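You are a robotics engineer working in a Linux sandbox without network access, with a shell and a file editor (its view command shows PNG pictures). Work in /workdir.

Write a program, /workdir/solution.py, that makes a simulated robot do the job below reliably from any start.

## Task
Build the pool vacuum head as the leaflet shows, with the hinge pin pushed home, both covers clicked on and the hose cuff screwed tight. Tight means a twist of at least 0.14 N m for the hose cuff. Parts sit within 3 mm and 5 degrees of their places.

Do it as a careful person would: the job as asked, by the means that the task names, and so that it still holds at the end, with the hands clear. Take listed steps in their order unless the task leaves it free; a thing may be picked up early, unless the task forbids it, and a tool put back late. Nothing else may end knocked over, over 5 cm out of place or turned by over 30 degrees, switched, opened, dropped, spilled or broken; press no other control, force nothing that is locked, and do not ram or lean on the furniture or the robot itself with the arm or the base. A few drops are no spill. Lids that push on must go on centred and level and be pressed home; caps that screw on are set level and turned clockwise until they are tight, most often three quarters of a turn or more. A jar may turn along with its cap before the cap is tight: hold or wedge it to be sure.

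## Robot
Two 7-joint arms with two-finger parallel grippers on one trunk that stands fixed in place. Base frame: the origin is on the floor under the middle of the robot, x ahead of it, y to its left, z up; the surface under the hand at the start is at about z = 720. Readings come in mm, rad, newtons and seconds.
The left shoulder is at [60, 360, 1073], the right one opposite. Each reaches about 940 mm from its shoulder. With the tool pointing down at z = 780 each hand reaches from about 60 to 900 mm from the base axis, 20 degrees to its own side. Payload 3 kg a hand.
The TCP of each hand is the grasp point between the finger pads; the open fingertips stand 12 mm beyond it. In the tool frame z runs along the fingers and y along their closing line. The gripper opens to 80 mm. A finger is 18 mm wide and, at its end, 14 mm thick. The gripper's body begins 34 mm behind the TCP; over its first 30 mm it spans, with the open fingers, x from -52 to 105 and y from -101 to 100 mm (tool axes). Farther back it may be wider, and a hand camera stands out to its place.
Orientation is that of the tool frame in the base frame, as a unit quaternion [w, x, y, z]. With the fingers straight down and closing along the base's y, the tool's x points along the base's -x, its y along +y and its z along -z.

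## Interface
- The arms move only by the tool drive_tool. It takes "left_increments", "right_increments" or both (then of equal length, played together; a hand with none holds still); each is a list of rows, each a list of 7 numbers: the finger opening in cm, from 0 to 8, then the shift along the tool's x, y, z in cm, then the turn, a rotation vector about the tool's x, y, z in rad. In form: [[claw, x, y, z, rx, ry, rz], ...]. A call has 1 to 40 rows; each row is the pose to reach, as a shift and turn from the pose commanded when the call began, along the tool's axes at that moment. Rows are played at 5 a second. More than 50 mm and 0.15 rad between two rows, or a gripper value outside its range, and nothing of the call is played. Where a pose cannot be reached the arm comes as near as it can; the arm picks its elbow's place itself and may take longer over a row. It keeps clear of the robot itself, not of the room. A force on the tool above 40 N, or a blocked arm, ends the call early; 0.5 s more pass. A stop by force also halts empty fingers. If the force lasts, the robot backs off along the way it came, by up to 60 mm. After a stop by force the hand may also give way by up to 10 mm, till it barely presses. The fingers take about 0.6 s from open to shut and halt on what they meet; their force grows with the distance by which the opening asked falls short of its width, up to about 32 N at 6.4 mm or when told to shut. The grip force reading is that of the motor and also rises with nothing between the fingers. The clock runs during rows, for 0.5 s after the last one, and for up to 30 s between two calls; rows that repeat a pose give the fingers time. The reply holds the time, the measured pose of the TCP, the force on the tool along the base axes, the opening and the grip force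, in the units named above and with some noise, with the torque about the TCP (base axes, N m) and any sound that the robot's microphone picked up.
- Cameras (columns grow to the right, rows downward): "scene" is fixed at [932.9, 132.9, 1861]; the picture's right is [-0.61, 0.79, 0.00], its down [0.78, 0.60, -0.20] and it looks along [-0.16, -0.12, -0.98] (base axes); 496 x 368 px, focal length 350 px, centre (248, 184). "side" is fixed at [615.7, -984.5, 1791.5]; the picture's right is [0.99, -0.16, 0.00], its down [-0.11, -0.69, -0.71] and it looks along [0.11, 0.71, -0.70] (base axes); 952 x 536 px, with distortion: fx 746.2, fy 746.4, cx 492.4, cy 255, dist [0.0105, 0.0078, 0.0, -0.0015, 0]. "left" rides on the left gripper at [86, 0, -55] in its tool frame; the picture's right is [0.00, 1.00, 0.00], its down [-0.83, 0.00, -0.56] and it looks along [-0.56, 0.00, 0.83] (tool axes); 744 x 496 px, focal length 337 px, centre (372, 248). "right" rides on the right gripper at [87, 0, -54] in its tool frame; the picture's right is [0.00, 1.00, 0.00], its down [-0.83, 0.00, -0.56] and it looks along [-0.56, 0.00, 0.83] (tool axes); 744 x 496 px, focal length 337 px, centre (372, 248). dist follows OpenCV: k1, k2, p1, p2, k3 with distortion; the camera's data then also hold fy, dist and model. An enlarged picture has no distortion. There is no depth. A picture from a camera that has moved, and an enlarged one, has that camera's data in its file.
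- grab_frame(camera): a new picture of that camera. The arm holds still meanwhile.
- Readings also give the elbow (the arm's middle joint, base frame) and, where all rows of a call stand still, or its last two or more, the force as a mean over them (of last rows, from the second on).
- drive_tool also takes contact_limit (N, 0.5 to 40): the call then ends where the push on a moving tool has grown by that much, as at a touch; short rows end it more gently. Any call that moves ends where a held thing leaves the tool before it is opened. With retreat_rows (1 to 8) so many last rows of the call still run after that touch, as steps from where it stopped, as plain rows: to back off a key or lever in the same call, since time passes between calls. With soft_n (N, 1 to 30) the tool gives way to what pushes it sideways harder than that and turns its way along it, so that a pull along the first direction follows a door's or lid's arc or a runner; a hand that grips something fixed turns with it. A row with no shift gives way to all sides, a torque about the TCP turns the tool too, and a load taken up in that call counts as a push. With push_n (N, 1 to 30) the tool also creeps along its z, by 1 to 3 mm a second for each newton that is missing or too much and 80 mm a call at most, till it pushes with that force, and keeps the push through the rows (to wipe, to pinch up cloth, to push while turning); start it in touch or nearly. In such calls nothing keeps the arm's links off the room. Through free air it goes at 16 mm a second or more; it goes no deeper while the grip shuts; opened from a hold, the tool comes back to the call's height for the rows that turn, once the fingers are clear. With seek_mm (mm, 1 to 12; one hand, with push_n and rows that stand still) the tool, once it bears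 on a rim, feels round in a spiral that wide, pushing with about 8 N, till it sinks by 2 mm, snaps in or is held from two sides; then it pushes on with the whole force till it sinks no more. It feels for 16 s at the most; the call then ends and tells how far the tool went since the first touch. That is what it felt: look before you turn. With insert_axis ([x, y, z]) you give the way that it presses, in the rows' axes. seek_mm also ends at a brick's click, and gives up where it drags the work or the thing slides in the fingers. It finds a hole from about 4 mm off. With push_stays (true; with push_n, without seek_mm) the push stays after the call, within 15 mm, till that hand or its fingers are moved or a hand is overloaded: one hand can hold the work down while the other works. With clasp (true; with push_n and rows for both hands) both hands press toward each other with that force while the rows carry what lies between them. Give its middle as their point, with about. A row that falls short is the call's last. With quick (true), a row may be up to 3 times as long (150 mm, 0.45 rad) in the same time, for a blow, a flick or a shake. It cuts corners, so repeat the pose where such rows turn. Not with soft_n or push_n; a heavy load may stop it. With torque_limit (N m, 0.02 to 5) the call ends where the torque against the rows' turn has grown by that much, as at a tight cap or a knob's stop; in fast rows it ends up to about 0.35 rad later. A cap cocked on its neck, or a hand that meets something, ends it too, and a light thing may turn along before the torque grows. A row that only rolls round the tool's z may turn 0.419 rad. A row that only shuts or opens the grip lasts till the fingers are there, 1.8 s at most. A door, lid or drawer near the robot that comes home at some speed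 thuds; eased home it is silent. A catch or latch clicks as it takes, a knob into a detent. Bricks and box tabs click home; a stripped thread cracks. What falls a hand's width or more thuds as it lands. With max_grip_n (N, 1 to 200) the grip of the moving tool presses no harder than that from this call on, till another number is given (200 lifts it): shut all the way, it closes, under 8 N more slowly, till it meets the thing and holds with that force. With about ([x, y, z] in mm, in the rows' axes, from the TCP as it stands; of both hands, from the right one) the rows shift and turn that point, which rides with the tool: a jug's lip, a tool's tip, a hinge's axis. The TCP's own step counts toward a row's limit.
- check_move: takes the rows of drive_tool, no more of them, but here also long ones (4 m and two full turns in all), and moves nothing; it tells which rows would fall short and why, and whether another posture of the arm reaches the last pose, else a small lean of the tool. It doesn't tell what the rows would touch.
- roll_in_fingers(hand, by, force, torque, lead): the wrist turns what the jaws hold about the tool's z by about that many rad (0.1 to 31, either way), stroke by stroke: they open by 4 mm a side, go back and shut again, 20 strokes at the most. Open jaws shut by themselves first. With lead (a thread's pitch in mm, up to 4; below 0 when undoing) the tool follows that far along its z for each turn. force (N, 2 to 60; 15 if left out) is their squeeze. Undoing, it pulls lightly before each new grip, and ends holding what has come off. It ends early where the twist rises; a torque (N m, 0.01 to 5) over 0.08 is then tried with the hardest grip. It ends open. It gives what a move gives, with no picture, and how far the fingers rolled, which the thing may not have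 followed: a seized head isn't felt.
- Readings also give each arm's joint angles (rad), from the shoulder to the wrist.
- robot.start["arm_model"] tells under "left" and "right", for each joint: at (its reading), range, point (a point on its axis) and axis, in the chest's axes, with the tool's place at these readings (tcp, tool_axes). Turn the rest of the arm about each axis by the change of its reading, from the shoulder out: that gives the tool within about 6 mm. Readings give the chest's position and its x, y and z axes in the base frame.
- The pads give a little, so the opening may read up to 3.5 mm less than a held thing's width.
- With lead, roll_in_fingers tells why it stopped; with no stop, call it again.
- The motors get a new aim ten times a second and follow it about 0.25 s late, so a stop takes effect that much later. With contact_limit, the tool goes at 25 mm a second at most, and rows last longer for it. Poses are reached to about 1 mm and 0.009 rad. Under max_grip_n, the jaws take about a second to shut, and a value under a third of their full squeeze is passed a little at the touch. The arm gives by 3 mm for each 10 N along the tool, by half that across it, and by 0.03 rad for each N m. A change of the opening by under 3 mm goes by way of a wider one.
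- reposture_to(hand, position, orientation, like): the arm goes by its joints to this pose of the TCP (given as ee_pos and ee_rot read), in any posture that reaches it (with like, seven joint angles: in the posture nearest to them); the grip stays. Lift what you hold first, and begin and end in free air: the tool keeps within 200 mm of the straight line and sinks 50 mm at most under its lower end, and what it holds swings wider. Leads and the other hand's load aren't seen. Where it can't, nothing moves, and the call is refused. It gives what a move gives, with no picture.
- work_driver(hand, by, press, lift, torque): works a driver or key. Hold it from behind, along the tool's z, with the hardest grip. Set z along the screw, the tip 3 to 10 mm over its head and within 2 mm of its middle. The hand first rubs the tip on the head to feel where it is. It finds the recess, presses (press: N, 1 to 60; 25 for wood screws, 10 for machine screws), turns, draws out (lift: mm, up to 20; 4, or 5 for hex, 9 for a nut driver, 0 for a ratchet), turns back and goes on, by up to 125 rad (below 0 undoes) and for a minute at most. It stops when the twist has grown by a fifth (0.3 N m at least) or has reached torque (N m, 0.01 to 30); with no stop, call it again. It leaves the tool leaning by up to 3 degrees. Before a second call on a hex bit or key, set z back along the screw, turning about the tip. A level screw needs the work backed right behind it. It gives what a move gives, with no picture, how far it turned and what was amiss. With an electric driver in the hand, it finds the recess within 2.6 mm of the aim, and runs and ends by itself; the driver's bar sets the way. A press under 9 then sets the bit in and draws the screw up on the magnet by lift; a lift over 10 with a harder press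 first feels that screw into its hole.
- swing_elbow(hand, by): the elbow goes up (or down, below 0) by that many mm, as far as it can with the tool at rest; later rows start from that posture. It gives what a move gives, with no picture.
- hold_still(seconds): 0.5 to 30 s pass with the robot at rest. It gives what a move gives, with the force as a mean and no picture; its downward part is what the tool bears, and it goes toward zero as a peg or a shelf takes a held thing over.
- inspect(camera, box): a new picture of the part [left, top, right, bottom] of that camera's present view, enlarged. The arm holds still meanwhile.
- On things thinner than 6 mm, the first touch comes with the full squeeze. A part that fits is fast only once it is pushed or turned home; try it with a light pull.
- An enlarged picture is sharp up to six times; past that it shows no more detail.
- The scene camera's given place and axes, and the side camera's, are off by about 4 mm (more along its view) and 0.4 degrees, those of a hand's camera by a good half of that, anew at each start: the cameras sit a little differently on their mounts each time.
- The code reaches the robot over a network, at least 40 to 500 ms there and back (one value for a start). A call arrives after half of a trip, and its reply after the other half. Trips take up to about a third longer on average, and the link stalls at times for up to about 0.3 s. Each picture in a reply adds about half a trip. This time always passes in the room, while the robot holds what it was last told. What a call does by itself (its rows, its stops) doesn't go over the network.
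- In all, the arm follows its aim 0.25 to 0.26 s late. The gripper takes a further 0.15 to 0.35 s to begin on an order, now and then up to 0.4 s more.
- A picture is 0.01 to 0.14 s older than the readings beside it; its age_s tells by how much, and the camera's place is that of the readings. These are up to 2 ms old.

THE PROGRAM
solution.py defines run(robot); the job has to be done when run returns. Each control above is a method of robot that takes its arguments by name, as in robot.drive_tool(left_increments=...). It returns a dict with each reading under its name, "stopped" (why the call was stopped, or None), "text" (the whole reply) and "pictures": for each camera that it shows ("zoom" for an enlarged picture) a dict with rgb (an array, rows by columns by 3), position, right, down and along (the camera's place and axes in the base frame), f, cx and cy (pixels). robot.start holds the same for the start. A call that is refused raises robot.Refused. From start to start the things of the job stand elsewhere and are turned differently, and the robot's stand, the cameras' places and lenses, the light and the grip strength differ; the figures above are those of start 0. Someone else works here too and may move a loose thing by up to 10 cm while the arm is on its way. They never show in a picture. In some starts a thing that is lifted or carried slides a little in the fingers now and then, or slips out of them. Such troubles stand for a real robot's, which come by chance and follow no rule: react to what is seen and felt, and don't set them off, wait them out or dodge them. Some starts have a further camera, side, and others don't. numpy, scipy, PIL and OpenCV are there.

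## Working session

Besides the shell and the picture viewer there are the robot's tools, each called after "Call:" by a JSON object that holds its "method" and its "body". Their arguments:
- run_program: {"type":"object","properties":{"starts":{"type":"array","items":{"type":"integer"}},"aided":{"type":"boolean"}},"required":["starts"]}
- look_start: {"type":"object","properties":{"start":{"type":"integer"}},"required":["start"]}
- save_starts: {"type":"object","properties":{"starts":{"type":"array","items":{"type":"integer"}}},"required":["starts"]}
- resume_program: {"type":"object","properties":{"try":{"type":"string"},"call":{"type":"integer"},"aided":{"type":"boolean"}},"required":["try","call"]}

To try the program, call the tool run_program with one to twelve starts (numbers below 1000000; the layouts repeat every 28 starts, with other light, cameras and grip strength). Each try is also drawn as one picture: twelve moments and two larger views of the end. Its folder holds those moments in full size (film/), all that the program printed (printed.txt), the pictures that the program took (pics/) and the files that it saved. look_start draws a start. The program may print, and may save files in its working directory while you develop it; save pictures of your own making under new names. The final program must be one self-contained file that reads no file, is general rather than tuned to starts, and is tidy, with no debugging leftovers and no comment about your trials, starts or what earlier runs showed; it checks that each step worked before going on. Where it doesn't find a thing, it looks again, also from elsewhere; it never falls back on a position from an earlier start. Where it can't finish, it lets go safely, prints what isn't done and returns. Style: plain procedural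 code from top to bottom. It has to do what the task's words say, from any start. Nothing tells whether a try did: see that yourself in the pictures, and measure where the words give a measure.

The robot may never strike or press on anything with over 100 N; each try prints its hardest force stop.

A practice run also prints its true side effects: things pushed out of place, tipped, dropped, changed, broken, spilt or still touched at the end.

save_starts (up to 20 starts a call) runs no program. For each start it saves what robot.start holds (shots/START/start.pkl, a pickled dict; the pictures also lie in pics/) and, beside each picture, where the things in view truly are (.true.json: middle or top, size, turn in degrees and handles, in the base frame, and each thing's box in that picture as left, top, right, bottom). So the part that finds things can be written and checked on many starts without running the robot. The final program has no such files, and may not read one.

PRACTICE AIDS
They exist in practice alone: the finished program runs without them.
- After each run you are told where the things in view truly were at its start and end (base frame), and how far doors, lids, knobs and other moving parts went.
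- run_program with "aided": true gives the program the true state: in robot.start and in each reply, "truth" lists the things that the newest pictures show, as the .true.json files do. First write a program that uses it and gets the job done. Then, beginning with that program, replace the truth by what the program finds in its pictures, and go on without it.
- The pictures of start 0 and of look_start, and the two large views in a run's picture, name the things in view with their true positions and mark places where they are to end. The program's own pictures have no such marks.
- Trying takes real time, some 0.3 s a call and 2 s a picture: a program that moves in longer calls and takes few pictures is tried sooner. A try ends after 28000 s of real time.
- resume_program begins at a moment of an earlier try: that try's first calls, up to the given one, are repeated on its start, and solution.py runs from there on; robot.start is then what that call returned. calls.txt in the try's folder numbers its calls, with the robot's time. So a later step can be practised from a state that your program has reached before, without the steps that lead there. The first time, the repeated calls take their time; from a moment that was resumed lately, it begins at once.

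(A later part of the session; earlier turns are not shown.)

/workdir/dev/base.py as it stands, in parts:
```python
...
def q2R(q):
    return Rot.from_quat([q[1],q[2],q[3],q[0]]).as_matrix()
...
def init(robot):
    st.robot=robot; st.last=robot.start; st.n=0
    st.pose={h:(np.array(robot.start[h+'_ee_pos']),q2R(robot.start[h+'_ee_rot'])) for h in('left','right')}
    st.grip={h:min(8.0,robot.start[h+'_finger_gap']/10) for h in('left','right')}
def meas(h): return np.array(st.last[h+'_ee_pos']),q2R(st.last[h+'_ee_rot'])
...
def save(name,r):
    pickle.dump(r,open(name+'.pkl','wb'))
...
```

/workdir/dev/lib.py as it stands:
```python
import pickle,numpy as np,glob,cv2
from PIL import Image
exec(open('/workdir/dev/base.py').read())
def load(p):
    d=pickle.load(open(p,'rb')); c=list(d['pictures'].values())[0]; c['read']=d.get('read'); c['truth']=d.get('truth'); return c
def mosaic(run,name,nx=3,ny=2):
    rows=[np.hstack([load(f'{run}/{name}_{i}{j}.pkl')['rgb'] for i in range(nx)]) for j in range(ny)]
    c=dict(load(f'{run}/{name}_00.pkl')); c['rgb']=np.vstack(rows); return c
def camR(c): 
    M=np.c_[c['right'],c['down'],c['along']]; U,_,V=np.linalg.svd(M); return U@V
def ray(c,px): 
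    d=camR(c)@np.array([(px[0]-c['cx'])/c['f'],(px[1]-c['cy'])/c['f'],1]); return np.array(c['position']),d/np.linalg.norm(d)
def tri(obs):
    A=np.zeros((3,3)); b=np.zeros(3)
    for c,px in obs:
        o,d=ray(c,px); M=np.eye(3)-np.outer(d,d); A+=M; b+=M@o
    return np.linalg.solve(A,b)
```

View /workdir/m0.png

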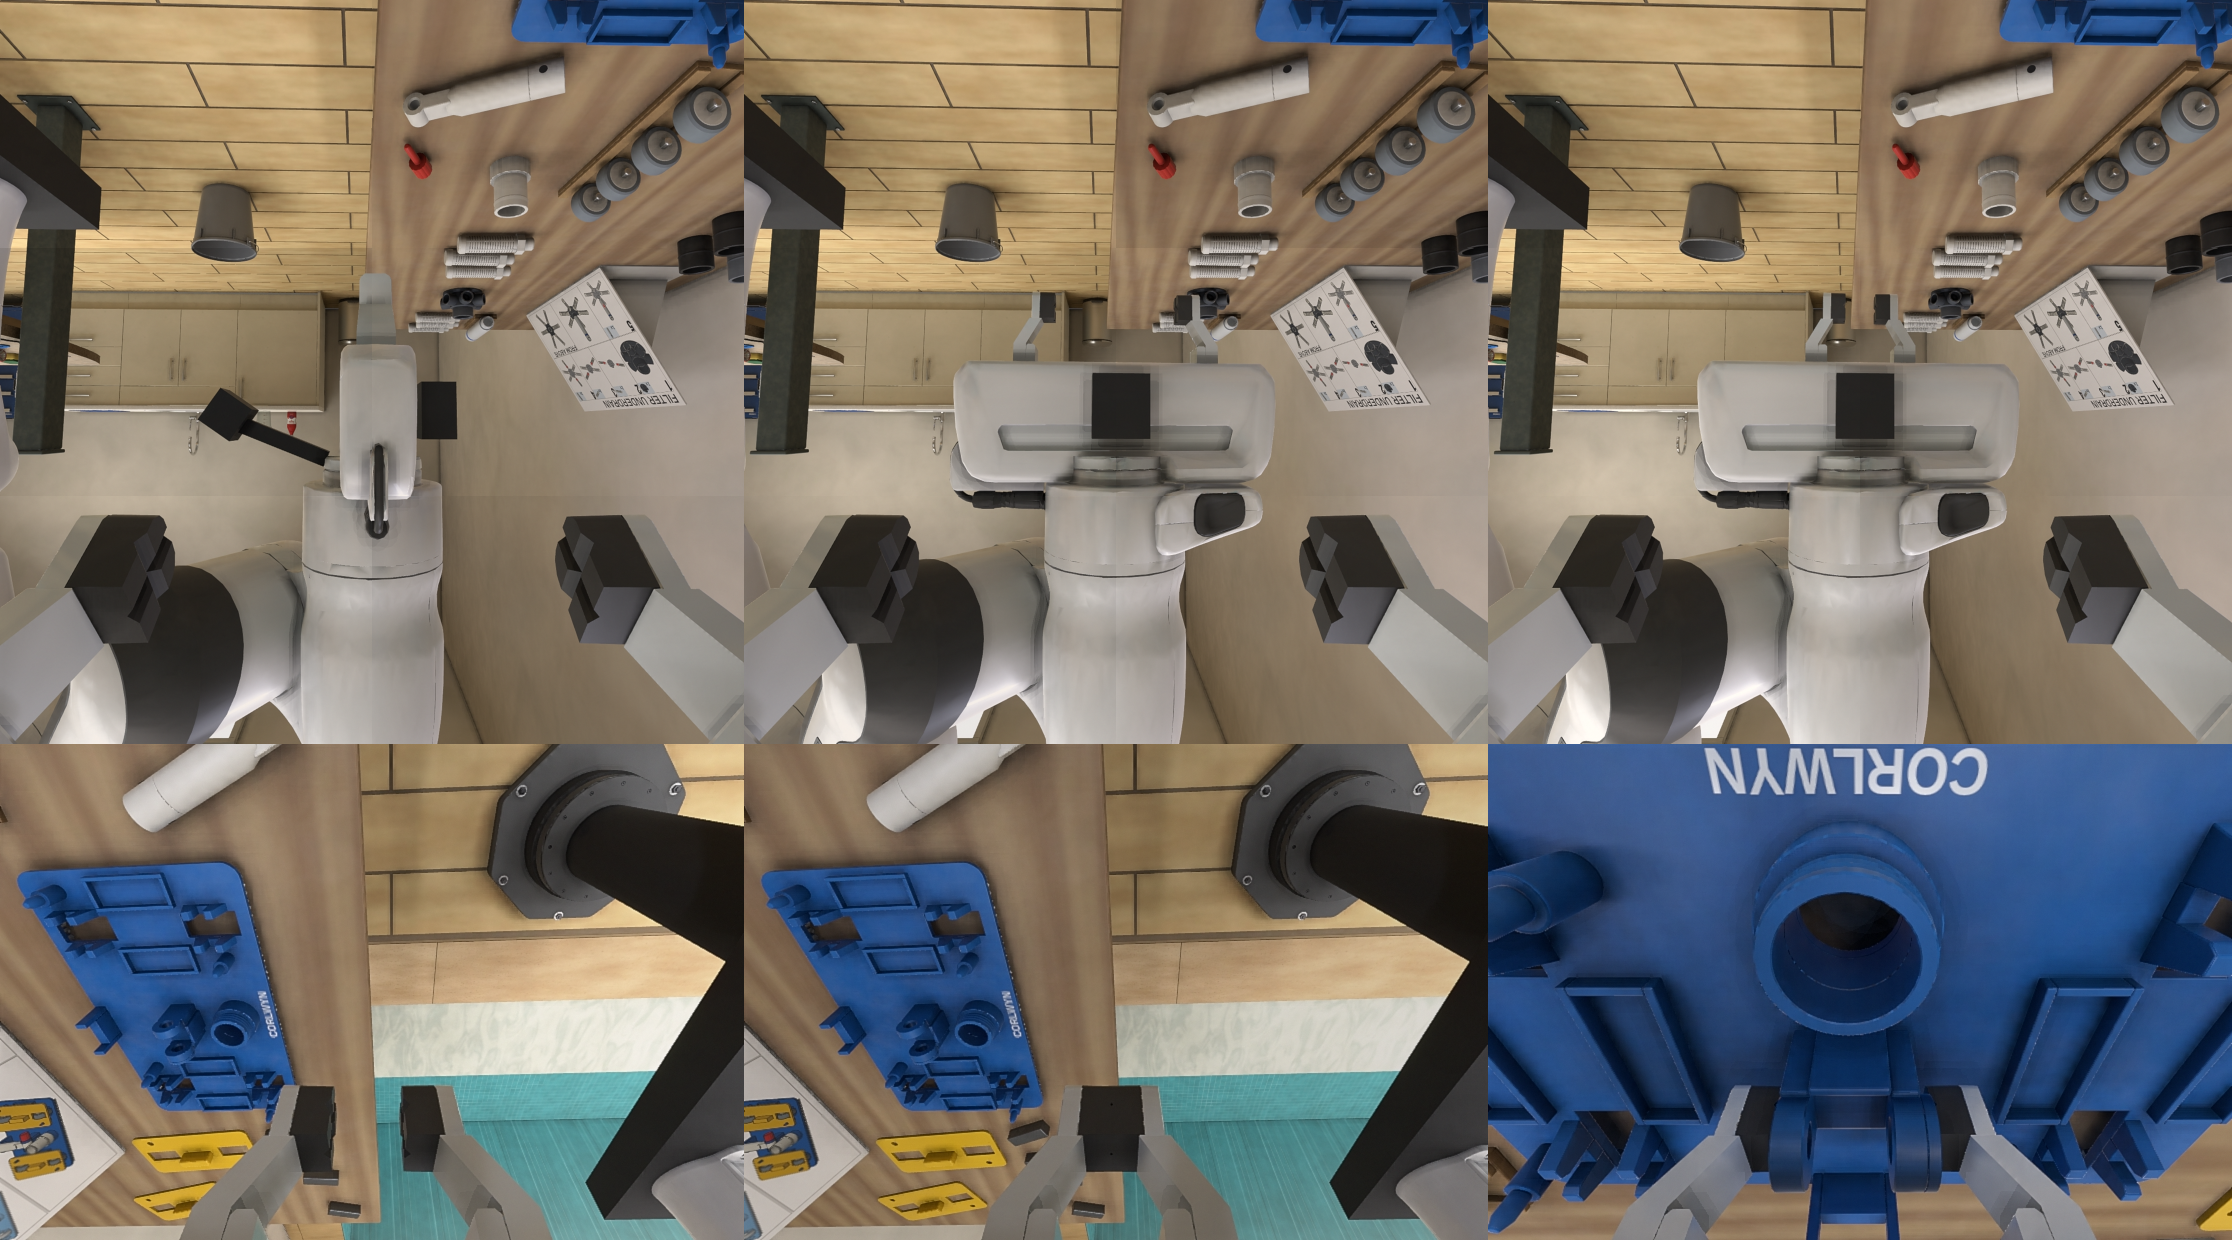

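```bash
cd /workdir; cat > dev/geo.py <<'E'
import cv2
import numpy as np
from scipy.spatial import ConvexHull
from scipy.spatial.transform import Rotation

X, Y, Z = np.eye(3)

def turn(axis, degrees):
    return Rotation.from_rotvec(np.asarray(axis, float) * np.radians(degrees)).as_matrix()

def frame(position=(0, 0, 0), rotation=np.eye(3)):
    pose = np.eye(4)
    pose[:3, :3], pose[:3, 3] = rotation, position
    return pose

def carry(pose, points):
    return np.asarray(points, float) @ pose[:3, :3].T + pose[:3, 3]

def inverse(pose):
    return frame(-pose[:3, :3].T @ pose[:3, 3], pose[:3, :3].T)

def unit(v):
    return v / (np.linalg.norm(v, axis=-1, keepdims=True) + 1e-12)

def nudge(step):
    return frame(step[:3], turn(step[3:6], 1))

def new_shape(spacing):
    return {'spacing': spacing, 'points': [], 'tangents': [], 'cones': [], 'hulls': []}

def add_line(shape, a, b):
    a, b = np.asarray(a, float), np.asarray(b, float)
    count = max(1, round(np.linalg.norm(b - a) / shape['spacing'] - 0.13))
    shape['points'] += list(a + np.outer((np.arange(count) + 0.5) / count, b - a))
    shape['tangents'] += [unit(b - a)] * count

def add_loop(shape, corners):
    for a, b in zip(corners, np.roll(corners, 1, 0)):
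        add_line(shape, a, b)

def spokes(axis, count):
    a = unit(np.cross(axis, Z if abs(axis[2]) < 0.9 else X))
    angles = np.arange(count) * 2 * np.pi / count
    return np.outer(np.cos(angles), a) + np.outer(np.sin(angles), np.cross(axis, a))

def add_ring(shape, centre, axis, radius):
    out = spokes(axis, max(8, round(2 * np.pi * radius / shape['spacing'])))
    shape['points'] += list(np.asarray(centre) + radius * out)
    shape['tangents'] += list(np.cross(axis, out))

def add_prism(shape, corners, lift, edges=True):
    corners = np.asarray(corners, float)
    shape['hulls'].append(np.vstack([corners, corners + lift]))
    if edges:
        add_loop(shape, corners)
        add_loop(shape, corners + lift)
        for corner in corners:
            add_line(shape, corner, corner + lift)

def rectangle(x0, x1, y0, y1, z):
    return np.array([[x0, y0, z], [x1, y0, z], [x1, y1, z], [x0, y1, z]], float)

def add_box(shape, x0, x1, y0, y1, z0, z1, edges=True):
    add_prism(shape, rectangle(x0, x1, y0, y1, z0), (z1 - z0) * Z, edges)

def add_lathe(shape, origin, axis, profile):
    centres = [np.asarray(origin) + along * axis for along, _ in profile]
    for centre, (_, radius) in zip(centres, profile):
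        add_ring(shape, centre, axis, radius)
    for k in range(len(profile) - 1):
        (t0, r0), (t1, r1) = profile[k:k + 2]
        if abs(t1 - t0) > 0.5:
            out = spokes(axis, 16)
            shape['cones'].append((centres[k], centres[k + 1], r0, r1))
            shape['hulls'].append(np.vstack([centres[k] + r0 * out, centres[k + 1] + r1 * out]))

def add_sheet(shape, half_x, half_y, corner, z0, z1, windows):
    quarter = [(half_x - corner + corner * np.cos(a), half_y - corner + corner * np.sin(a))
               for a in np.linspace(0, np.pi / 2, 5)]
    half = quarter + [(-x, y) for x, y in quarter[::-1]]
    rim = half + [(-x, -y) for x, y in half]
    for z in (z0, z1):
        add_loop(shape, np.array([(x, y, z) for x, y in rim]))
        for window in windows:
            add_loop(shape, rectangle(*window, z))
    xs = sorted({x for w in windows for x in w[:2]})
    ys = [-half_y] + sorted({y for w in windows for y in w[2:]}) + [half_y]
    for k, (y0, y1) in enumerate(zip(ys, ys[1:])):
        if k % 2 == 0:
            corners = [(x, y) for x, y in rim if y0 <= y <= y1]
            corners += [(x, y) for x in (-half_x, half_x) for y in (y0, y1) if abs(y) < half_y]
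            add_prism(shape, [(x, y, z0) for x, y in corners], (z1 - z0) * Z, False)
        else:
            for x0, x1 in zip([-half_x] + xs[1::2], xs[::2] + [half_x]):
                add_box(shape, x0, x1, y0, y1, z0, z1, False)

def finish(shape):
    shape['points'] = np.reshape(shape['points'], (-1, 3))
    shape['tangents'] = np.reshape(shape['tangents'], (-1, 3))
    shape['planes'] = [np.unique(ConvexHull(hull).equations.round(4), axis=0) for hull in shape['hulls']]
    return shape

def edges_from(shape, eye):
    points, tangents = [shape['points']], [shape['tangents']]
    for a, b, r0, r1 in shape['cones']:
        length = np.linalg.norm(b - a)
        axis = (b - a) / length
        along = (eye - a) @ axis
        across = eye - a - along * axis
        cosine = (r0 + (r1 - r0) * along / length) / (np.linalg.norm(across) + 1e-9)
        if abs(cosine) < 0.98:
            count = max(1, round(length / shape['spacing'] - 0.13))
            for sign in (-1, 1):
                out = cosine * unit(across) + sign * np.sqrt(1 - cosine ** 2) * np.cross(axis, unit(across))
                run = b - a + (r1 - r0) * out
                points.append(a + r0 * out + np.outer((np.arange(count) + 0.5) / count, run))
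                tangents.append(np.tile(unit(run), (count, 1)))
    return np.vstack(points), np.vstack(tangents)

def hidden(shape, eye, points, margin):
    covered = np.zeros(len(points), bool)
    rays = points - eye
    for planes in shape['planes']:
        start = planes[:, :3] @ eye + planes[:, 3] - margin
        rate = rays @ planes[:, :3].T
        cut = -start / np.where(rate == 0, 1e-12, rate)
        enter = np.where(rate < 0, cut, 0).max(1)
        leave = np.where(rate >= 0, cut, 1).min(1)
        covered |= np.maximum(enter, 0) < np.minimum(leave, 1)
    return covered

def project(picture, points):
    depth = np.maximum(points[..., 2:], 1.0)
    return points[..., :2] / depth * picture['f'] + picture['centre']

def visible_edges(picture, shape, pose, blockers=()):
    eye = inverse(pose)[:3, 3]
    points, tangents = edges_from(shape, eye)
    seen = carry(pose, points)
    pixels = project(picture, seen)
    size = np.array(picture['colour'].shape[1::-1])
    keep = (seen[:, 2] > 20) & (pixels > 4).all(1) & (pixels < size - 5).all(1)
    keep &= np.abs(np.sum(unit(points - eye) * tangents, 1)) < 0.95
    keep[keep] = ~hidden(shape, eye, points[keep], -0.12)
    for other, other_pose in blockers:
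        back = inverse(other_pose)
        keep[keep] = ~hidden(other, back[:3, 3], carry(back, seen[keep]), 0.8)
    return points[keep], tangents[keep]

def match_edges(picture, pose, points, tangents, reach):
    pixels = project(picture, carry(pose, points))
    along = unit(project(picture, carry(pose, points + 0.1 * tangents)) - pixels)
    normals = along[:, ::-1] * (1, -1)
    pitch = max(0.5, reach / 10)
    offsets = np.arange(-np.ceil(reach / pitch) - 3, np.ceil(reach / pitch) + 4) * pitch
    profile = 0
    for slide in (-2, -1, 0, 1, 2):
        spots = (pixels + slide * along)[:, None] + offsets[:, None] * normals[:, None]
        profile = profile + cv2.remap(picture['colour'], spots.astype(np.float32), None, cv2.INTER_LINEAR,
                                      borderMode=cv2.BORDER_REPLICATE) / 5
    rise = (profile[:, 3:-1] - profile[:, 1:-3]) * 2 + profile[:, 4:] - profile[:, :-4]
    slope = np.linalg.norm(rise, axis=2) / (4 * min(2 * pitch, 2.0)) / (profile[:, 2:-2, 0].mean(1, keepdims=True) + 30)
    offsets = offsets[2:-2]
    peak = (slope[:, 1:-1] >= slope[:, :-2]) & (slope[:, 1:-1] > slope[:, 2:])
    merit = peak * np.sqrt(np.minimum(slope[:, 1:-1], 0.25)) * np.exp(-(offsets[1:-1] / reach) ** 2)
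    best, rows = merit.argmax(1) + 1, np.arange(len(points))
    left, top, right = slope[rows, best - 1], slope[rows, best], slope[rows, best + 1]
    shift = offsets[best] + pitch * np.clip(0.5 * (right - left) / np.maximum(2 * top - left - right, 1e-9), -1, 1)
    weight = np.clip((top - 0.012) / 0.06, 0, 1) * (merit.max(1) > 0)
    return pixels + shift[:, None] * normals, normals, weight
E
cat > dev/cad.py <<'E'
PP=dict(hx=90,hy=150,cr=12,z0=10,z1=15,su=55,sv=100,shx=23.6,shy=11.4,f0=11.6,f1=18,fb=16,fi=4.1,fk=29,ft0=6.5,ft1=12,ftop=33,seat=18.5,
 pv=31,px=31.8,py=13.8,pw=3,ptop=21,gu=60,gv=33,gr=6.5,gs=33,gr1=4,gk=41,gr2=2,gt=45,
 ou=-52,or0=21,os=28,or1=18.5,ot=42,ori=14.5,hz=47,er=11,e0=10.6,e1=18.5,e2=21.5,eh=5.5,eh2=4,eb=10,bu0=-14,bu1=10,bz=35,ru0=77,ru1=87,rv0=15,rv1=19,rt=46,rz=33.5)
def plate_shape(g):
    g=type('G',(),g); s=new_shape(3.0)
    slots=[(a*g.su,b*g.sv) for a in(-1,1) for b in(-1,1)]
    add_sheet(s,g.hx,g.hy,g.cr,g.z0,g.z1,[(x-g.shx,x+g.shx,y-g.shy,y+g.shy) for x,y in slots])
    for x,y in slots:
        for side in(-1,1):
            for e in(-1,1):
                add_prism(s,[(x+e*a,y+side*g.f0,b) for a,b in[(g.fi,g.z1),(g.fb,g.z1),(g.ft1,g.ftop),(g.ft0,g.ftop),(g.fi,g.fk)]],side*(g.f1-g.f0)*Y)
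            add_box(s,x-g.fi,x+g.fi,y+side*g.f0,y+side*g.f1,g.z1,g.seat)
    for b in(-1,1):
        for e in(-1,1):
            y=b*g.sv+e*g.pv
            for k in(-1,1):
                add_box(s,-g.px,g.px,y+k*g.py,y+k*(g.py-g.pw),g.z1,g.ptop,False)
                add_box(s,k*g.px,k*(g.px-g.pw),y-g.py,y+g.py,g.z1,g.ptop,False)
            for z in(g.z1,g.ptop):
                for w in(0,g.pw): add_loop(s,rectangle(-g.px+w,g.px-w,y-g.py+w,y+g.py-w,z))
            add_lathe(s,(e*g.gu,b*g.sv-e*g.gv,0),Z,[(g.z1,g.gr),(g.gs,g.gr),(g.gs,g.gr1),(g.gk,g.gr1),(g.gt,g.gr2)])
    add_lathe(s,(g.ou,0,0),Z,[(g.z1,g.or0),(g.os,g.or0),(g.os,g.or1),(g.ot,g.or1)]); add_ring(s,(g.ou,0,g.ot),Z,g.ori)
    add_lathe(s,(0,0,g.hz),Y,[(-g.e1,g.er),(-g.e0,g.er)]); add_lathe(s,(0,0,g.hz),Y,[(g.e0,g.er),(g.e2,g.er)])
    add_ring(s,(0,-g.e1,g.hz),Y,g.eh)
    for k in(-1,1):
        add_box(s,-g.eb,g.eb,k*g.e0,k*g.e1,g.z1,g.hz-5)
        add_box(s,g.ru0,g.ru1,k*g.rv0,k*g.rv1,g.z1,g.rt)
    add_box(s,g.bu0,g.bu1,-g.e0,g.e0,g.z1,g.bz); add_box(s,g.ru0,g.ru1,-g.rv0,g.rv0,g.z1,g.rz)
    return finish(s)
def finger_shape(gap):
    s=new_shape(3)
    for k in(-1,1):
        add_box(s,-9.5,9.5,k*(gap/2-.5),k*(gap/2+15),-10,12,False)
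        add_prism(s,[(-11,k*(gap/2+a),b) for a,b in[(6,-8),(15,-4),(28,-27),(28,-50),(12,-50)]],22*X,False)
    return finish(s)
E
cat > dev/fitlib.py <<'E'
exec(open('/workdir/dev/lib.py').read())
exec(open('/workdir/dev/geo.py').read())
exec(open('/workdir/dev/cad.py').read())
MIX=np.array([[.3,.5,.2],[.8,0,-.8],[-.5,1,-.5]],np.float32)
MOUNT=frame((85.7,0,-55),np.c_[Y,[-.8269,0,-.5623],[-.5623,0,.8269]])
def pic(c,h,use='cam'):
    p=dict(rgb=c['rgb'],colour=cv2.GaussianBlur(c['rgb'].astype(np.float32)@MIX.T,(0,0),.7),f=c['f'],centre=np.array([c['cx'],c['cy']])-.5,hand=h)
    p['T']=frame(c['position'],camR(c))
    if use=='ee':
        p['T']=frame(c['read'][h+'_ee_pos'],p['T'][:3,:3]@MOUNT[:3,:3].T)@MOUNT
    p['gap']=c['read'][h+'_finger_gap']
    return p
def draw(p,pose,pts,tans,col=(255,255,0),img=None):
    img=p['rgb'].copy() if img is None else img
    a=project(p,carry(pose,pts-.6*tans)); b=project(p,carry(pose,pts+.6*tans))
    for u,v in zip(a,b): cv2.line(img,tuple((u*16).round().astype(int)),tuple((v*16).round().astype(int)),col,1,cv2.LINE_AA,4)
    return img
def geofit(pics,builder,G,free,place,x0,sig,reaches,gsig=3):
    """place(x,pic)->list of poses in camera"""
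    G=dict(G); G0=dict(G); x=np.array(x0,float); sig=np.array(sig,float); x0=x.copy()
    for reach in reaches:
        sh=builder(G); alt=[builder({**G,k:G[k]+.002}) for k in free]
        Js=[];rs=[];ws=[];info=[]
        for p in pics:
            for j,pose in enumerate(place(x,p)):
                eye=inverse(pose)[:3,3]; allp,_=edges_from(sh,eye)
                bl=[(finger_shape(p['gap']),inverse(MOUNT))]+[(sh,q) for jj,q in enumerate(place(x,p)) if jj!=j]
                pts,tans=visible_edges(p,sh,pose,bl)
                if len(pts)==0: continue
                from scipy.spatial import cKDTree
                idx=cKDTree(allp).query(pts)[1]
                tgt,nr,w=match_edges(p,pose,pts,tans,reach)
                f=lambda pose,pts: np.sum((project(p,carry(pose,pts))-tgt)*nr,1)
                r=f(pose,pts); J=[]
                for i in range(len(x)):
                    d=x.copy(); d[i]+=1e-3; J.append((f(place(d,p)[j],pts)-r)/1e-3)
                for a in alt:
                    q=edges_from(a,eye)[0]
                    J.append((f(pose,q[idx])-r)/.002 if len(q)==len(allp) else r*0)
                Js.append(np.array(J).T); rs.append(r); ws.append(w); info.append(round(float(np.median(abs(r[w>.3]))),2))
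        J=np.vstack(Js); r=np.concatenate(rs); w=np.concatenate(ws)
        P=np.r_[1/sig**2,np.full(len(free),1/gsig**2)]; cur=np.r_[x-x0,[G[k]-G0[k] for k in free]]; d=np.zeros(J.shape[1])
        for it in range(8):
            e=r+J@d; W=w/(1+(e/(reach/4))**2)
            d=-np.linalg.solve(J.T@(J*W[:,None])+np.diag(P),J.T@(W*r)+P*cur)
        x+=d[:len(x)]
        for k,v in zip(free,d[len(x):]): G[k]+=v
        print(reach,info,x)
    return x,G
E
cat > dev/t2.py <<'E'
exec(open('dev/fitlib.py').read())
import sys
run='runs/004_start3'
pics=[pic(mosaic(run,f'v{k}'),'right' if k<6 else 'left',sys.argv[1]) for k in range(10)]
def place(x,p):
    m=x[4:10] if p['hand']=='right' else x[10:16]
    return [inverse(p['T']@nudge(m))@frame(x[:3],turn(Z,x[3]))]
x0=[741,26,720,1.2,1.4,1.3,.8,0,0,-.1]+[0]*6
sig=[5]*4+([2]*3+[.3]*3)*2
x,G=geofit(pics,plate_shape,PP,[],place,x0,sig,[14,10,8,6])
x,G=geofit(pics,plate_shape,PP,[k for k in PP if k not in('eh2',)],place,x,sig,[8,6,5,4,4,3,3])
print({k:round(float(v),2) for k,v in G.items()})
sh=plate_shape(G)
for k,p in enumerate(pics):
    pose=place(x,p)[0]; Image.fromarray(draw(p,pose,*visible_edges(p,sh,pose,[(finger_shape(p['gap']),inverse(MOUNT))]))).save(f'dev/o{k}.png')
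E
time python3 dev/t2.py ee | tail -4;  python3 dev/t2.py cam
```

```text
4 [0.44, 0.59, 0.67, 0.66, 0.67, 0.56, 0.5, 0.54, 0.54, 0.57] [741.44  26.21 719.61   0.61   1.01   0.81   1.21  -0.1    0.12   0.11   1.67   1.24   0.05   0.39  -0.13   0.04]
3 [0.43, 0.57, 0.65, 0.65, 0.65, 0.54, 0.49, 0.53, 0.52, 0.55] [741.44  26.21 719.62   0.61   1.     0.82   1.2   -0.1    0.12   0.11   1.67   1.25   0.03   0.39  -0.13   0.04]
3 [0.43, 0.56, 0.65, 0.65, 0.64, 0.54, 0.49, 0.52, 0.52, 0.55] [741.44  26.21 719.63   0.61   1.     0.82   1.19  -0.1    0.12   0.11   1.67   1.25   0.02   0.39  -0.12   0.04]
{'hx': 89.87, 'hy': 149.83, 'cr': 13.73, 'z0': 9.81, 'z1': 14.62, 'su': 55.01, 'sv': 100.01, 'shx': 23.61, 'shy': 11.3, 'f0': 11.27, 'f1': 18.01, 'fb': 17.75, 'fi': 4.61, 'fk': 29.38, 'ft0': 6.25, 'ft1': 12.01, 'ftop': 32.39, 'seat': 18.5, 'pv': 31.01, 'px': 31.67, 'py': 13.65, 'pw': 2.66, 'ptop': 20.44, 'gu': 60.04, 'gv': 33.02, 'gr': 6.43, 'gs': 32.68, 'gr1': 3.94, 'gk': 41.49, 'gr2': 2.21, 'gt': 45.39, 'ou': -51.99, 'or0': 20.93, 'os': 30.27, 'or1': 17.76, 'ot': 41.72, 'ori': 14.47, 'hz': 46.85, 'er': 11.95, 'e0': 10.98, 'e1': 18.49, 'e2': 21.72, 'eh': 5.87, 'eh2': 4.0, 'eb': 11.77, 'bu0': -14.27, 'bu1': 11.74, 'bz': 35.41, 'ru0': 78.35, 'ru1': 87.68, 'rv0': 14.69, 'rv1': 19.28, 'rt': 44.44, 'rz': 32.73}
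14 [2.12, 3.37, 2.85, 2.63, 3.14, 3.01, 5.43, 3.59, 2.88, 4.14] [741.55  26.27 719.68   0.58   0.91   0.91   0.91  -0.1    0.07   0.18   0.57   0.63  -0.7    0.35   0.02   0.19]
10 [1.12, 1.39, 1.36, 1.14, 2.08, 1.57, 2.93, 1.94, 2.16, 1.54] [741.67  26.28 719.73   0.49   0.82   0.75   0.96  -0.15   0.07   0.22   0.47   0.85  -0.92   0.41   0.09   0.2 ]
8 [1.09, 1.26, 1.25, 1.04, 2.22, 1.46, 1.95, 1.7, 2.13, 1.31] [741.69  26.29 719.75   0.48   0.81   0.72   0.98  -0.17   0.07   0.22   0.32   0.83  -0.94   0.41   0.15   0.21]
6 [1.07, 1.03, 1.09, 1.0, 1.98, 1.31, 1.57, 1.58, 1.92, 1.21] [741.68  26.31 719.75   0.49   0.82   0.71   0.98  -0.18   0.08   0.21   0.16   0.79  -0.96   0.4    0.19   0.21]
8 [1.09, 1.24, 1.24, 1.01, 2.2, 1.49, 1.6, 1.81, 2.29, 1.35] [741.64  26.3  719.99   0.47   1.02   0.7    1.08  -0.18   0.04   0.21   0.07   1.09  -0.86   0.46   0.21   0.2 ]
6 [0.73, 0.76, 0.72, 0.69, 1.3, 1.09, 1.37, 1.13, 1.61, 0.96] [741.62  26.32 720.04   0.49   1.02   0.67   1.07  -0.18   0.05   0.2   -0.15   1.13  -0.86   0.48   0.25   0.19]
5 [0.68, 0.68, 0.69, 0.64, 1.07, 0.95, 1.27, 0.94, 1.31, 0.95] [741.59  26.35 720.1    0.5    0.99   0.65   1.07  -0.19   0.06   0.19  -0.37   1.07  -0.85   0.47   0.3    0.18]
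4 [0.64, 0.62, 0.64, 0.61, 0.97, 0.89, 1.19, 0.84, 1.13, 0.96] [741.55  26.4  720.13   0.52   0.98   0.63   1.04  -0.19   0.07   0.18  -0.61   1.    -0.89   0.47   0.36   0.18]
4 [0.61, 0.59, 0.61, 0.6, 0.9, 0.86, 1.16, 0.8, 1.1, 1.01] [741.52  26.42 720.17   0.53   0.97   0.63   1.01  -0.19   0.08   0.17  -0.75   0.96  -0.91   0.47   0.4    0.17]
3 [0.56, 0.54, 0.6, 0.58, 0.81, 0.84, 1.06, 0.76, 0.9, 1.0] [741.47  26.47 720.19   0.57   0.91   0.64   0.97  -0.18   0.1    0.14  -1.09   0.88  -0.98   0.46   0.47   0.14]
3 [0.49, 0.52, 0.57, 0.56, 0.79, 0.81, 1.06, 0.7, 0.89, 1.1] [741.44  26.5  720.19   0.59   0.89   0.66   0.93  -0.17   0.12   0.12  -1.28   0.81  -1.02   0.46   0.51   0.13]
{'hx': 90.06, 'hy': 149.86, 'cr': 13.81, 'z0': 9.88, 'z1': 14.48, 'su': 55.04, 'sv': 100.03, 'shx': 23.62, 'shy': 11.25, 'f0': 11.24, 'f1': 18.06, 'fb': 17.8, 'fi': 4.57, 'fk': 29.26, 'ft0': 6.31, 'ft1': 12.03, 'ftop': 32.32, 'seat': 19.49, 'pv': 31.04, 'px': 31.71, 'py': 13.67, 'pw': 2.64, 'ptop': 20.33, 'gu': 60.09, 'gv': 33.0, 'gr': 6.43, 'gs': 32.53, 'gr1': 3.94, 'gk': 41.23, 'gr2': 2.2, 'gt': 45.28, 'ou': -52.0, 'or0': 20.97, 'os': 29.94, 'or1': 17.53, 'ot': 43.15, 'ori': 13.98, 'hz': 46.72, 'er': 11.97, 'e0': 11.0, 'e1': 18.5, 'e2': 21.71, 'eh': 5.94, 'eh2': 4.0, 'eb': 11.69, 'bu0': -14.2, 'bu1': 11.8, 'bz': 35.28, 'ru0': 78.57, 'ru1': 87.63, 'rv0': 14.66, 'rv1': 19.34, 'rt': 44.43, 'rz': 32.83}
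real	0m48.883s
user	0m48.219s
sys	0m1.900s
```

```bash
cd /workdir; python3 - <<'E'
exec(open('dev/fitlib.py').read())
np.set_printoptions(precision=2)
for run,names in[('runs/004_start3',[(f'v{k}','right' if k<6 else 'left') for k in range(10)]),('runs/005_start3',[(n,'right') for n in 'h0 h1 h2 h3 p0 p1 p2 c0 c1 c2 w0 w1 w2'.split()]+[(n,'left') for n in 'k0 k1 k2 k3 b0'.split()])]:
  for n,h in names:
    c=load(f'{run}/{n}.pkl'); r=c['read']
    Te=frame(r[h+'_ee_pos'],q2R(r[h+'_ee_rot']))@MOUNT; Tc=frame(c['position'],camR(c))
    print(n,h,Te[:3,3],'dpos',Tc[:3,3]-Te[:3,3],'drot world',Rot.from_matrix(Tc[:3,:3]@Te[:3,:3].T).as_rotvec()*1000,'cam',Rot.from_matrix(Te[:3,:3].T@Tc[:3,:3]).as_rotvec()*1000)
E
```

```text
v0 right [596.   26.8 949.7] dpos [-0.3  0.5  0.1] drot world [-1.3  -0.72 -0.4 ] cam [-0.72 -1.3  -0.4 ]
v1 right [682.72 -55.23 895.62] dpos [0.08 0.33 0.18] drot world [-1.48  0.28  0.03] cam [ 0.28 -1.38 -0.53]
v2 right [586.2  -53.14 845.61] dpos [0.1  0.54 0.19] drot world [-0.06 -0.69 -0.27] cam [-0.69 -0.26  0.11]
v3 right [653.4  -91.1  916.78] dpos [-0.1   0.2   0.32] drot world [-0.87 -0.82  0.67] cam [ 0.03 -0.61 -1.23]
v4 right [ 738.79 -100.15  924.25] dpos [-0.09  0.35  0.05] drot world [-0.06 -0.51  1.31] cam [ 0.04 -0.06 -1.41]
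v5 right [ 734.4  -182.72  857.8 ] dpos [-0.3   0.62  0.4 ] drot world [-0.94 -2.45 -0.75] cam [ 0.84 -1.92 -1.75]
v6 left [633.56  26.4  972.93] dpos [ 1.14 -0.4   0.17] drot world [-0.84  0.53 -0.71] cam [ 0.53 -1.06  0.3 ]
v7 left [738.05 151.95 923.86] dpos [ 1.05 -0.45 -0.16] drot world [-0.49 -0.45  0.34] cam [-0.5   0.52 -0.18]
v8 left [734.94 234.53 857.79] dpos [ 1.06 -1.03  0.11] drot world [-1.48  1.09  0.12] cam [-1.45 -0.48 -1.04]
v9 left [641.49 155.43 941.67] dpos [ 1.01 -0.63 -0.47] drot world [-2.58 -0.77  0.58] cam [-2.37 -0.73 -1.2 ]
h0 right [ 617.81 -188.    920.53] dpos [-0.31  0.5   0.37] drot world [-1.11 -0.72 -0.59] cam [-0.72 -1.19  0.41]
h1 right [ 645.85 -250.37  912.65] dpos [0.15 0.37 0.15] drot world [-2.64 -1.06 -0.09] cam [ 2.6  -1.11 -0.31]
h2 right [ 642.84 -350.5   830.57] dpos [-0.34  0.7   0.23] drot world [-0.63 -0.46 -1.72] cam [ 0.61 -1.72  0.48]
h3 right [ 517.68 -246.71  857.69] dpos [0.02 0.41 0.31] drot world [-0.99 -1.1  -0.83] cam [-0.6  -1.51 -0.49]
p0 right [ 582.31 -313.72  878.05] dpos [-0.21  0.42  0.25] drot world [-1.06  0.24 -0.99] cam [ 0.65 -1.02  0.83]
p1 right [ 494.04 -353.31  835.04] dpos [-0.14  0.51  0.36] drot world [-1.03 -1.01 -0.51] cam [-0.5  -1.27 -0.69]
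p2 right [ 601.09 -393.75  863.2 ] dpos [-0.29  0.65  0.2 ] drot world [-1.05 -1.39 -1.48] cam [ 1.   -2.01  0.42]
c0 right [ 660.68 -333.3   918.31] dpos [-0.38  0.5  -0.01] drot world [-1.14 -2.82  0.63] cam [-2.82 -0.87 -0.96]
c1 right [ 564.73 -334.93  841.04] dpos [0.07 0.53 0.06] drot world [-1.39  0.02 -0.32] cam [ 0.03 -0.99 -1.03]
c2 right [ 646.33 -460.34  854.26] dpos [-0.23  0.34  0.34] drot world [-0.52 -0.58  0.78] cam [ 0.15  0.19 -1.08]
w0 right [ 690.2  -292.5   872.42] dpos [-0.1   0.2   0.08] drot world [-0.28 -1.66  1.04] cam [-1.68  0.72 -0.76]
w1 right [ 741.03 -298.51  914.42] dpos [0.37 0.11 0.38] drot world [0.79 0.13 0.2 ] cam [0.21 0.77 0.2 ]
w2 right [ 757.9  -492.67  873.05] dpos [-0.1   0.47 -0.15] drot world [-1.17 -1.87  0.79] cam [ 0.07 -0.84 -2.18]
k0 left [740.83 291.91 912.23] dpos [ 1.07 -0.81  0.07] drot world [-1.78 -0.19 -0.22] cam [-0.19 -1.71 -0.53]
k1 left [651.37 292.02 832.41] dpos [ 1.33 -0.82  0.29] drot world [-1.51 -0.03  0.96] cam [-0.03  0.06 -1.79]
k2 left [813.47 404.79 895.61] dpos [ 1.23 -0.79 -0.21] drot world [-1.79 -0.16 -1.3 ] cam [-1.79 -0.73  1.08]
k3 left [807.76 468.18 824.42] dpos [ 1.04 -0.98 -0.32] drot world [-2.21 -0.25 -0.97] cam [-2.22 -0.83  0.51]
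b0 left [638.45 306.29 925.14] dpos [ 1.15 -0.69  0.06] drot world [-0.42 -0.54 -1.78] cam [-0.53 -0.7   1.69]
```

View /workdir/dev/o2.png

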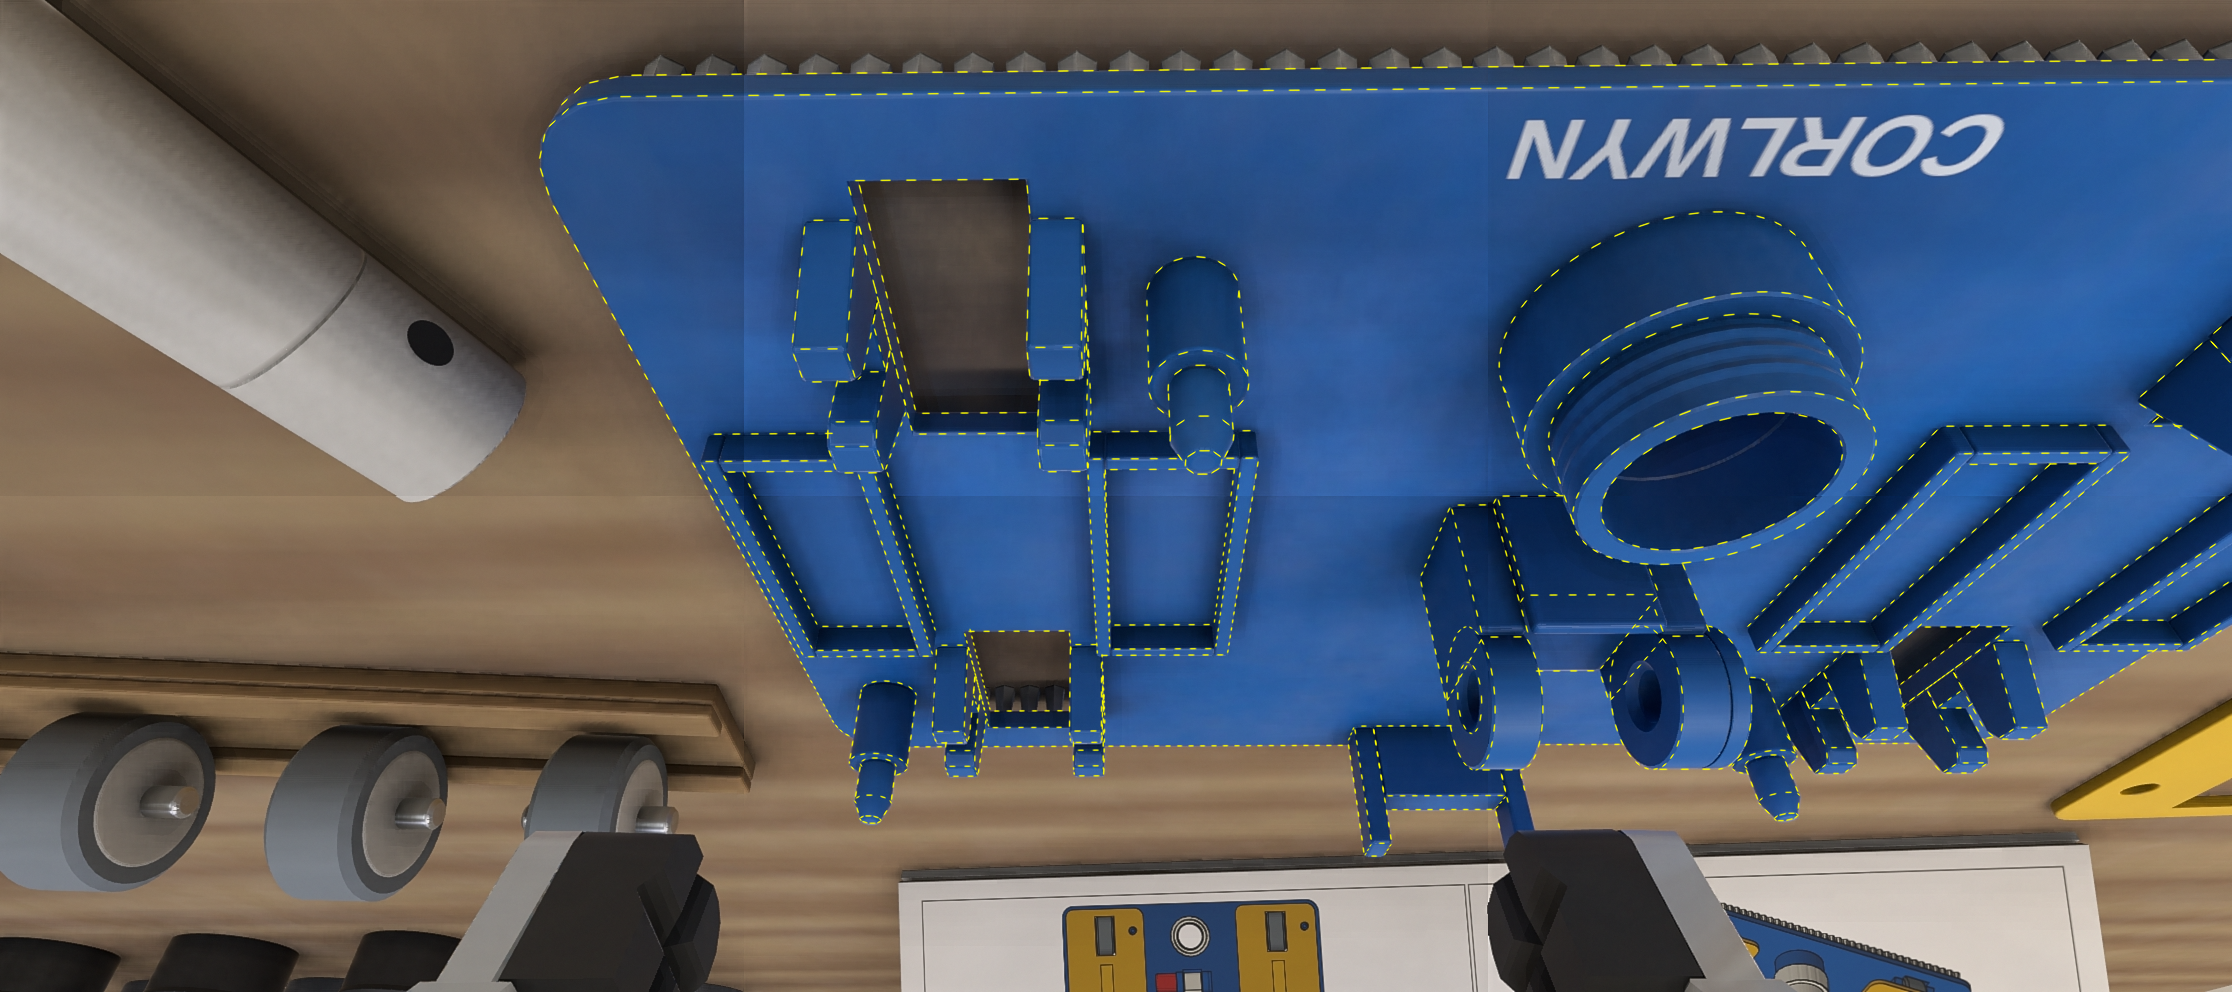

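```bash
cd /workdir; cat >> dev/cad.py <<'E'
HP=dict(er=11,ty=10.4,tz=8,c0=32,cr=9.5,c1=44,r=13.5,end=128,hole=6,gr=104)
def handle_shape(g):
    g=type('G',(),g); s=new_shape(2.0)
    add_lathe(s,(0,0,0),Y,[(-g.ty,g.er),(g.ty,g.er)])
    for k in(-1,1): add_ring(s,(0,k*g.ty,0),Y,g.hole)
    add_box(s,7,g.c0+5,-g.ty,g.ty,-g.tz,g.tz)
    add_lathe(s,(0,0,0),X,[(g.c0,g.cr),(g.c1,g.r),(g.gr,g.r),(g.end,g.r)])
    return finish(s)
NP=dict(h0=25,hr0=8,h1=23,hr=10,r=3.75,l0=30.5,l1=34,r1=2)
def pin_shape(g):
    g=type('G',(),g); s=new_shape(1.5)
    add_lathe(s,(0,0,0),Y,[(-g.h0,g.hr0),(-g.h1,g.hr),(0,g.hr),(0,g.r),(g.l0,g.r),(g.l1,g.r1)])
    return finish(s)
WP=dict(r=22,w=10,rc=20,wc=8,hub=16.5,ar=4,al=19)
def wheel_shape(g):
    g=type('G',(),g); s=new_shape(2)
    add_lathe(s,(0,0,0),Y,[(-g.al,g.ar),(-g.w,g.ar),(-g.w,g.hub),(-g.w,g.rc),(-g.wc,g.r),(g.wc,g.r),(g.w,g.rc),(g.w,g.hub),(g.w,g.ar),(g.al,g.ar)])
    return finish(s)
BP=dict(a=28,b=10,c=8)
def weight_shape(g):
    g=type('G',(),g); s=new_shape(2); add_box(s,-g.a,g.a,-g.b,g.b,-g.c,g.c); return finish(s)
KP=dict(hx=86,hy=46,cr=12,t=4,wu=55,wx=21,wy=12,gu=60,gv=33,gr=4.5,bx=22,by=7,bz=21)
def cover_shape(g):
    g=type('G',(),g); s=new_shape(3)
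    add_sheet(s,g.hx,g.hy,g.cr,0,g.t,[(k*g.wu-g.wx,k*g.wu+g.wx,-g.wy,g.wy) for k in(-1,1)])
    for k in(-1,1): add_ring(s,(k*g.gu,-k*g.gv,g.t),Z,g.gr)
    add_box(s,-g.bx,g.bx,-g.by,g.by,g.t,g.bz)
    return finish(s)
CP=dict(nr=23,nh=18,r=19,b0=44,b1=47,br=19.7,h=56,tr=19,ir=15.5)
def cuff_shape(g):
    g=type('G',(),g); s=new_shape(2)
    add_lathe(s,(0,0,0),Z,[(0,g.nr),(g.nh,g.nr),(g.nh,g.r),(g.b0,g.r),(g.b1,g.br),(g.h,g.tr)]); add_ring(s,(0,0,g.h),Z,g.ir)
    return finish(s)
E
cat > dev/t3.py <<'E'
exec(open('dev/fitlib.py').read())
run='runs/005_start3'
M={'right':nudge(np.array([1.,.82,1.19,-.1,.12,.11])),'left':nudge(np.array([1.67,1.25,.02,.39,-.12,.04]))}
def P(n):
    h='left' if n[0] in'kb' else 'right'
    return pic(mosaic(run,n,*{'p':(1,1),'c':(1,2)}.get(n[0],(3,2))),h,'ee')
out=[]
def go(names,builder,G,poses,lock):
    pics=[P(n) for n in names.split()]
    def place(x,p): return [inverse(p['T']@M[p['hand']])@T@nudge(x[6*i:6*i+6]) for i,T in enumerate(poses)]
    sig=[1e-3 if i in lock else 5 for i in range(6)]*len(poses)
    import io,contextlib
    with contextlib.redirect_stdout(io.StringIO()):
        x,_=geofit(pics,builder,G,[],place,np.zeros(6*len(poses)),sig,[16,12,10])
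        x,G2=geofit(pics,builder,G,list(G),place,x,sig,[10,8,6,5,4,4])
    x,G2=geofit(pics,builder,G2,list(G),place,x,sig,[3])
    print({k:round(float(v),2) for k,v in G2.items()},[(T@nudge(x[6*i:6*i+6]))[:3,3] for i,T in enumerate(poses)])
    sh=builder(G2)
    for p in pics[:3]:
        img=p['rgb'].copy(); pose=place(x,p)[0]; pts,t=visible_edges(p,sh,pose,[(finger_shape(p['gap']),inverse(MOUNT))]); draw(p,pose,pts,t,(0,255,0),img)
        c=project(p,carry(pose,pts)); lo=np.maximum(c.min(0)-20,0).astype(int); hi=(c.max(0)+20).astype(int)
        im=Image.fromarray(img[lo[1]:hi[1],lo[0]:hi[0]]); k=min(660/im.width,330/im.height); out.append(im.resize((int(im.width*k),int(im.height*k)),Image.LANCZOS))
go('h0 h1 h2 h3',handle_shape,HP,[frame((648,-188,733.5),turn(Z,24))@frame((-58.5,0,0))],[])
go('p0 p1 p2',pin_shape,NP,[frame((604,-304,730),turn(Z,26))@frame((0,-4.5,0))],[4])
go('w0 w1 w2',wheel_shape,WP,[frame(p,turn(Z,-6)) for p in[(833,-308,748),(830,-368,748),(841,-248,748)]],[4])
go('b0 k1',weight_shape,BP,[frame((670,306,728),turn(Z,8)),frame((646,359,728),turn(Z,-6)),frame((682,238,728),turn(Z,24))],[]) if 0 else None
go('k0 k1 k2 k3',cover_shape,KP,[frame((823,292,720),turn(Z,5))],[])
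go('c0 c1 c2',cuff_shape,CP,[frame((719,-334,720))],[5])
W=Image.new('RGB',(1980,330*5))
for i,im in enumerate(out): W.paste(im,(i%3*660,i//3*330))
W.save('m0.png')
E
python3 dev/t3.py
```

```text
3 [0.66, 1.34, 0.37, 0.16] [ 0.43  0.19 -0.35 -0.22 -0.29 -0.02]
{'er': 11.01, 'ty': 9.98, 'tz': 6.5, 'c0': 31.64, 'cr': 10.34, 'c1': 39.87, 'r': 13.5, 'end': 127.81, 'hole': 6.18, 'gr': 109.09} [array([ 594.87, -211.44,  733.15])]
3 [0.9, 0.28, 0.7] [ 0.15 -1.09  0.23 -0.22 -0.   -0.11]
{'h0': 24.11, 'hr0': 8.46, 'h1': 23.44, 'hr': 10.43, 'r': 3.91, 'l0': 32.49, 'l1': 34.93, 'r1': 2.3} [array([ 606.59, -308.96,  730.23])]
3 [0.16, 0.3, 0.26, 0.42, 0.59, 0.58, 0.2, 0.29, 0.27] [ 0.52  0.23  0.42  0.08  0.    0.57 -0.07  0.2   0.43 -0.08 -0.    0.62  0.53 -0.29  0.28 -0.04  0.    0.43]
{'r': 22.01, 'w': 10.02, 'rc': 20.02, 'wc': 8.02, 'hub': 16.07, 'ar': 3.95, 'al': 18.14} [array([ 833.54, -307.83,  748.42]), array([ 829.95, -367.79,  748.43]), array([ 841.49, -248.34,  748.28])]
3 [0.33, 0.46, 0.72, 0.67] [-0.33 -0.22  0.89  0.02 -0.08  0.38]
{'hx': 85.91, 'hy': 45.84, 'cr': 9.49, 't': 3.26, 'wu': 54.93, 'wx': 22.53, 'wy': 11.61, 'gu': 60.0, 'gv': 33.0, 'gr': 4.68, 'bx': 21.38, 'by': 6.81, 'bz': 21.31} [array([822.69, 291.75, 720.89])]
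3 [0.42, 0.35, 0.45] [-0.02  0.21  0.6  -0.01 -0.05  0.  ]
{'nr': 23.0, 'nh': 17.17, 'r': 19.08, 'b0': 43.82, 'b1': 44.7, 'br': 19.55, 'h': 55.51, 'tr': 18.98, 'ir': 15.44} [array([ 718.98, -333.79,  720.6 ])]
```

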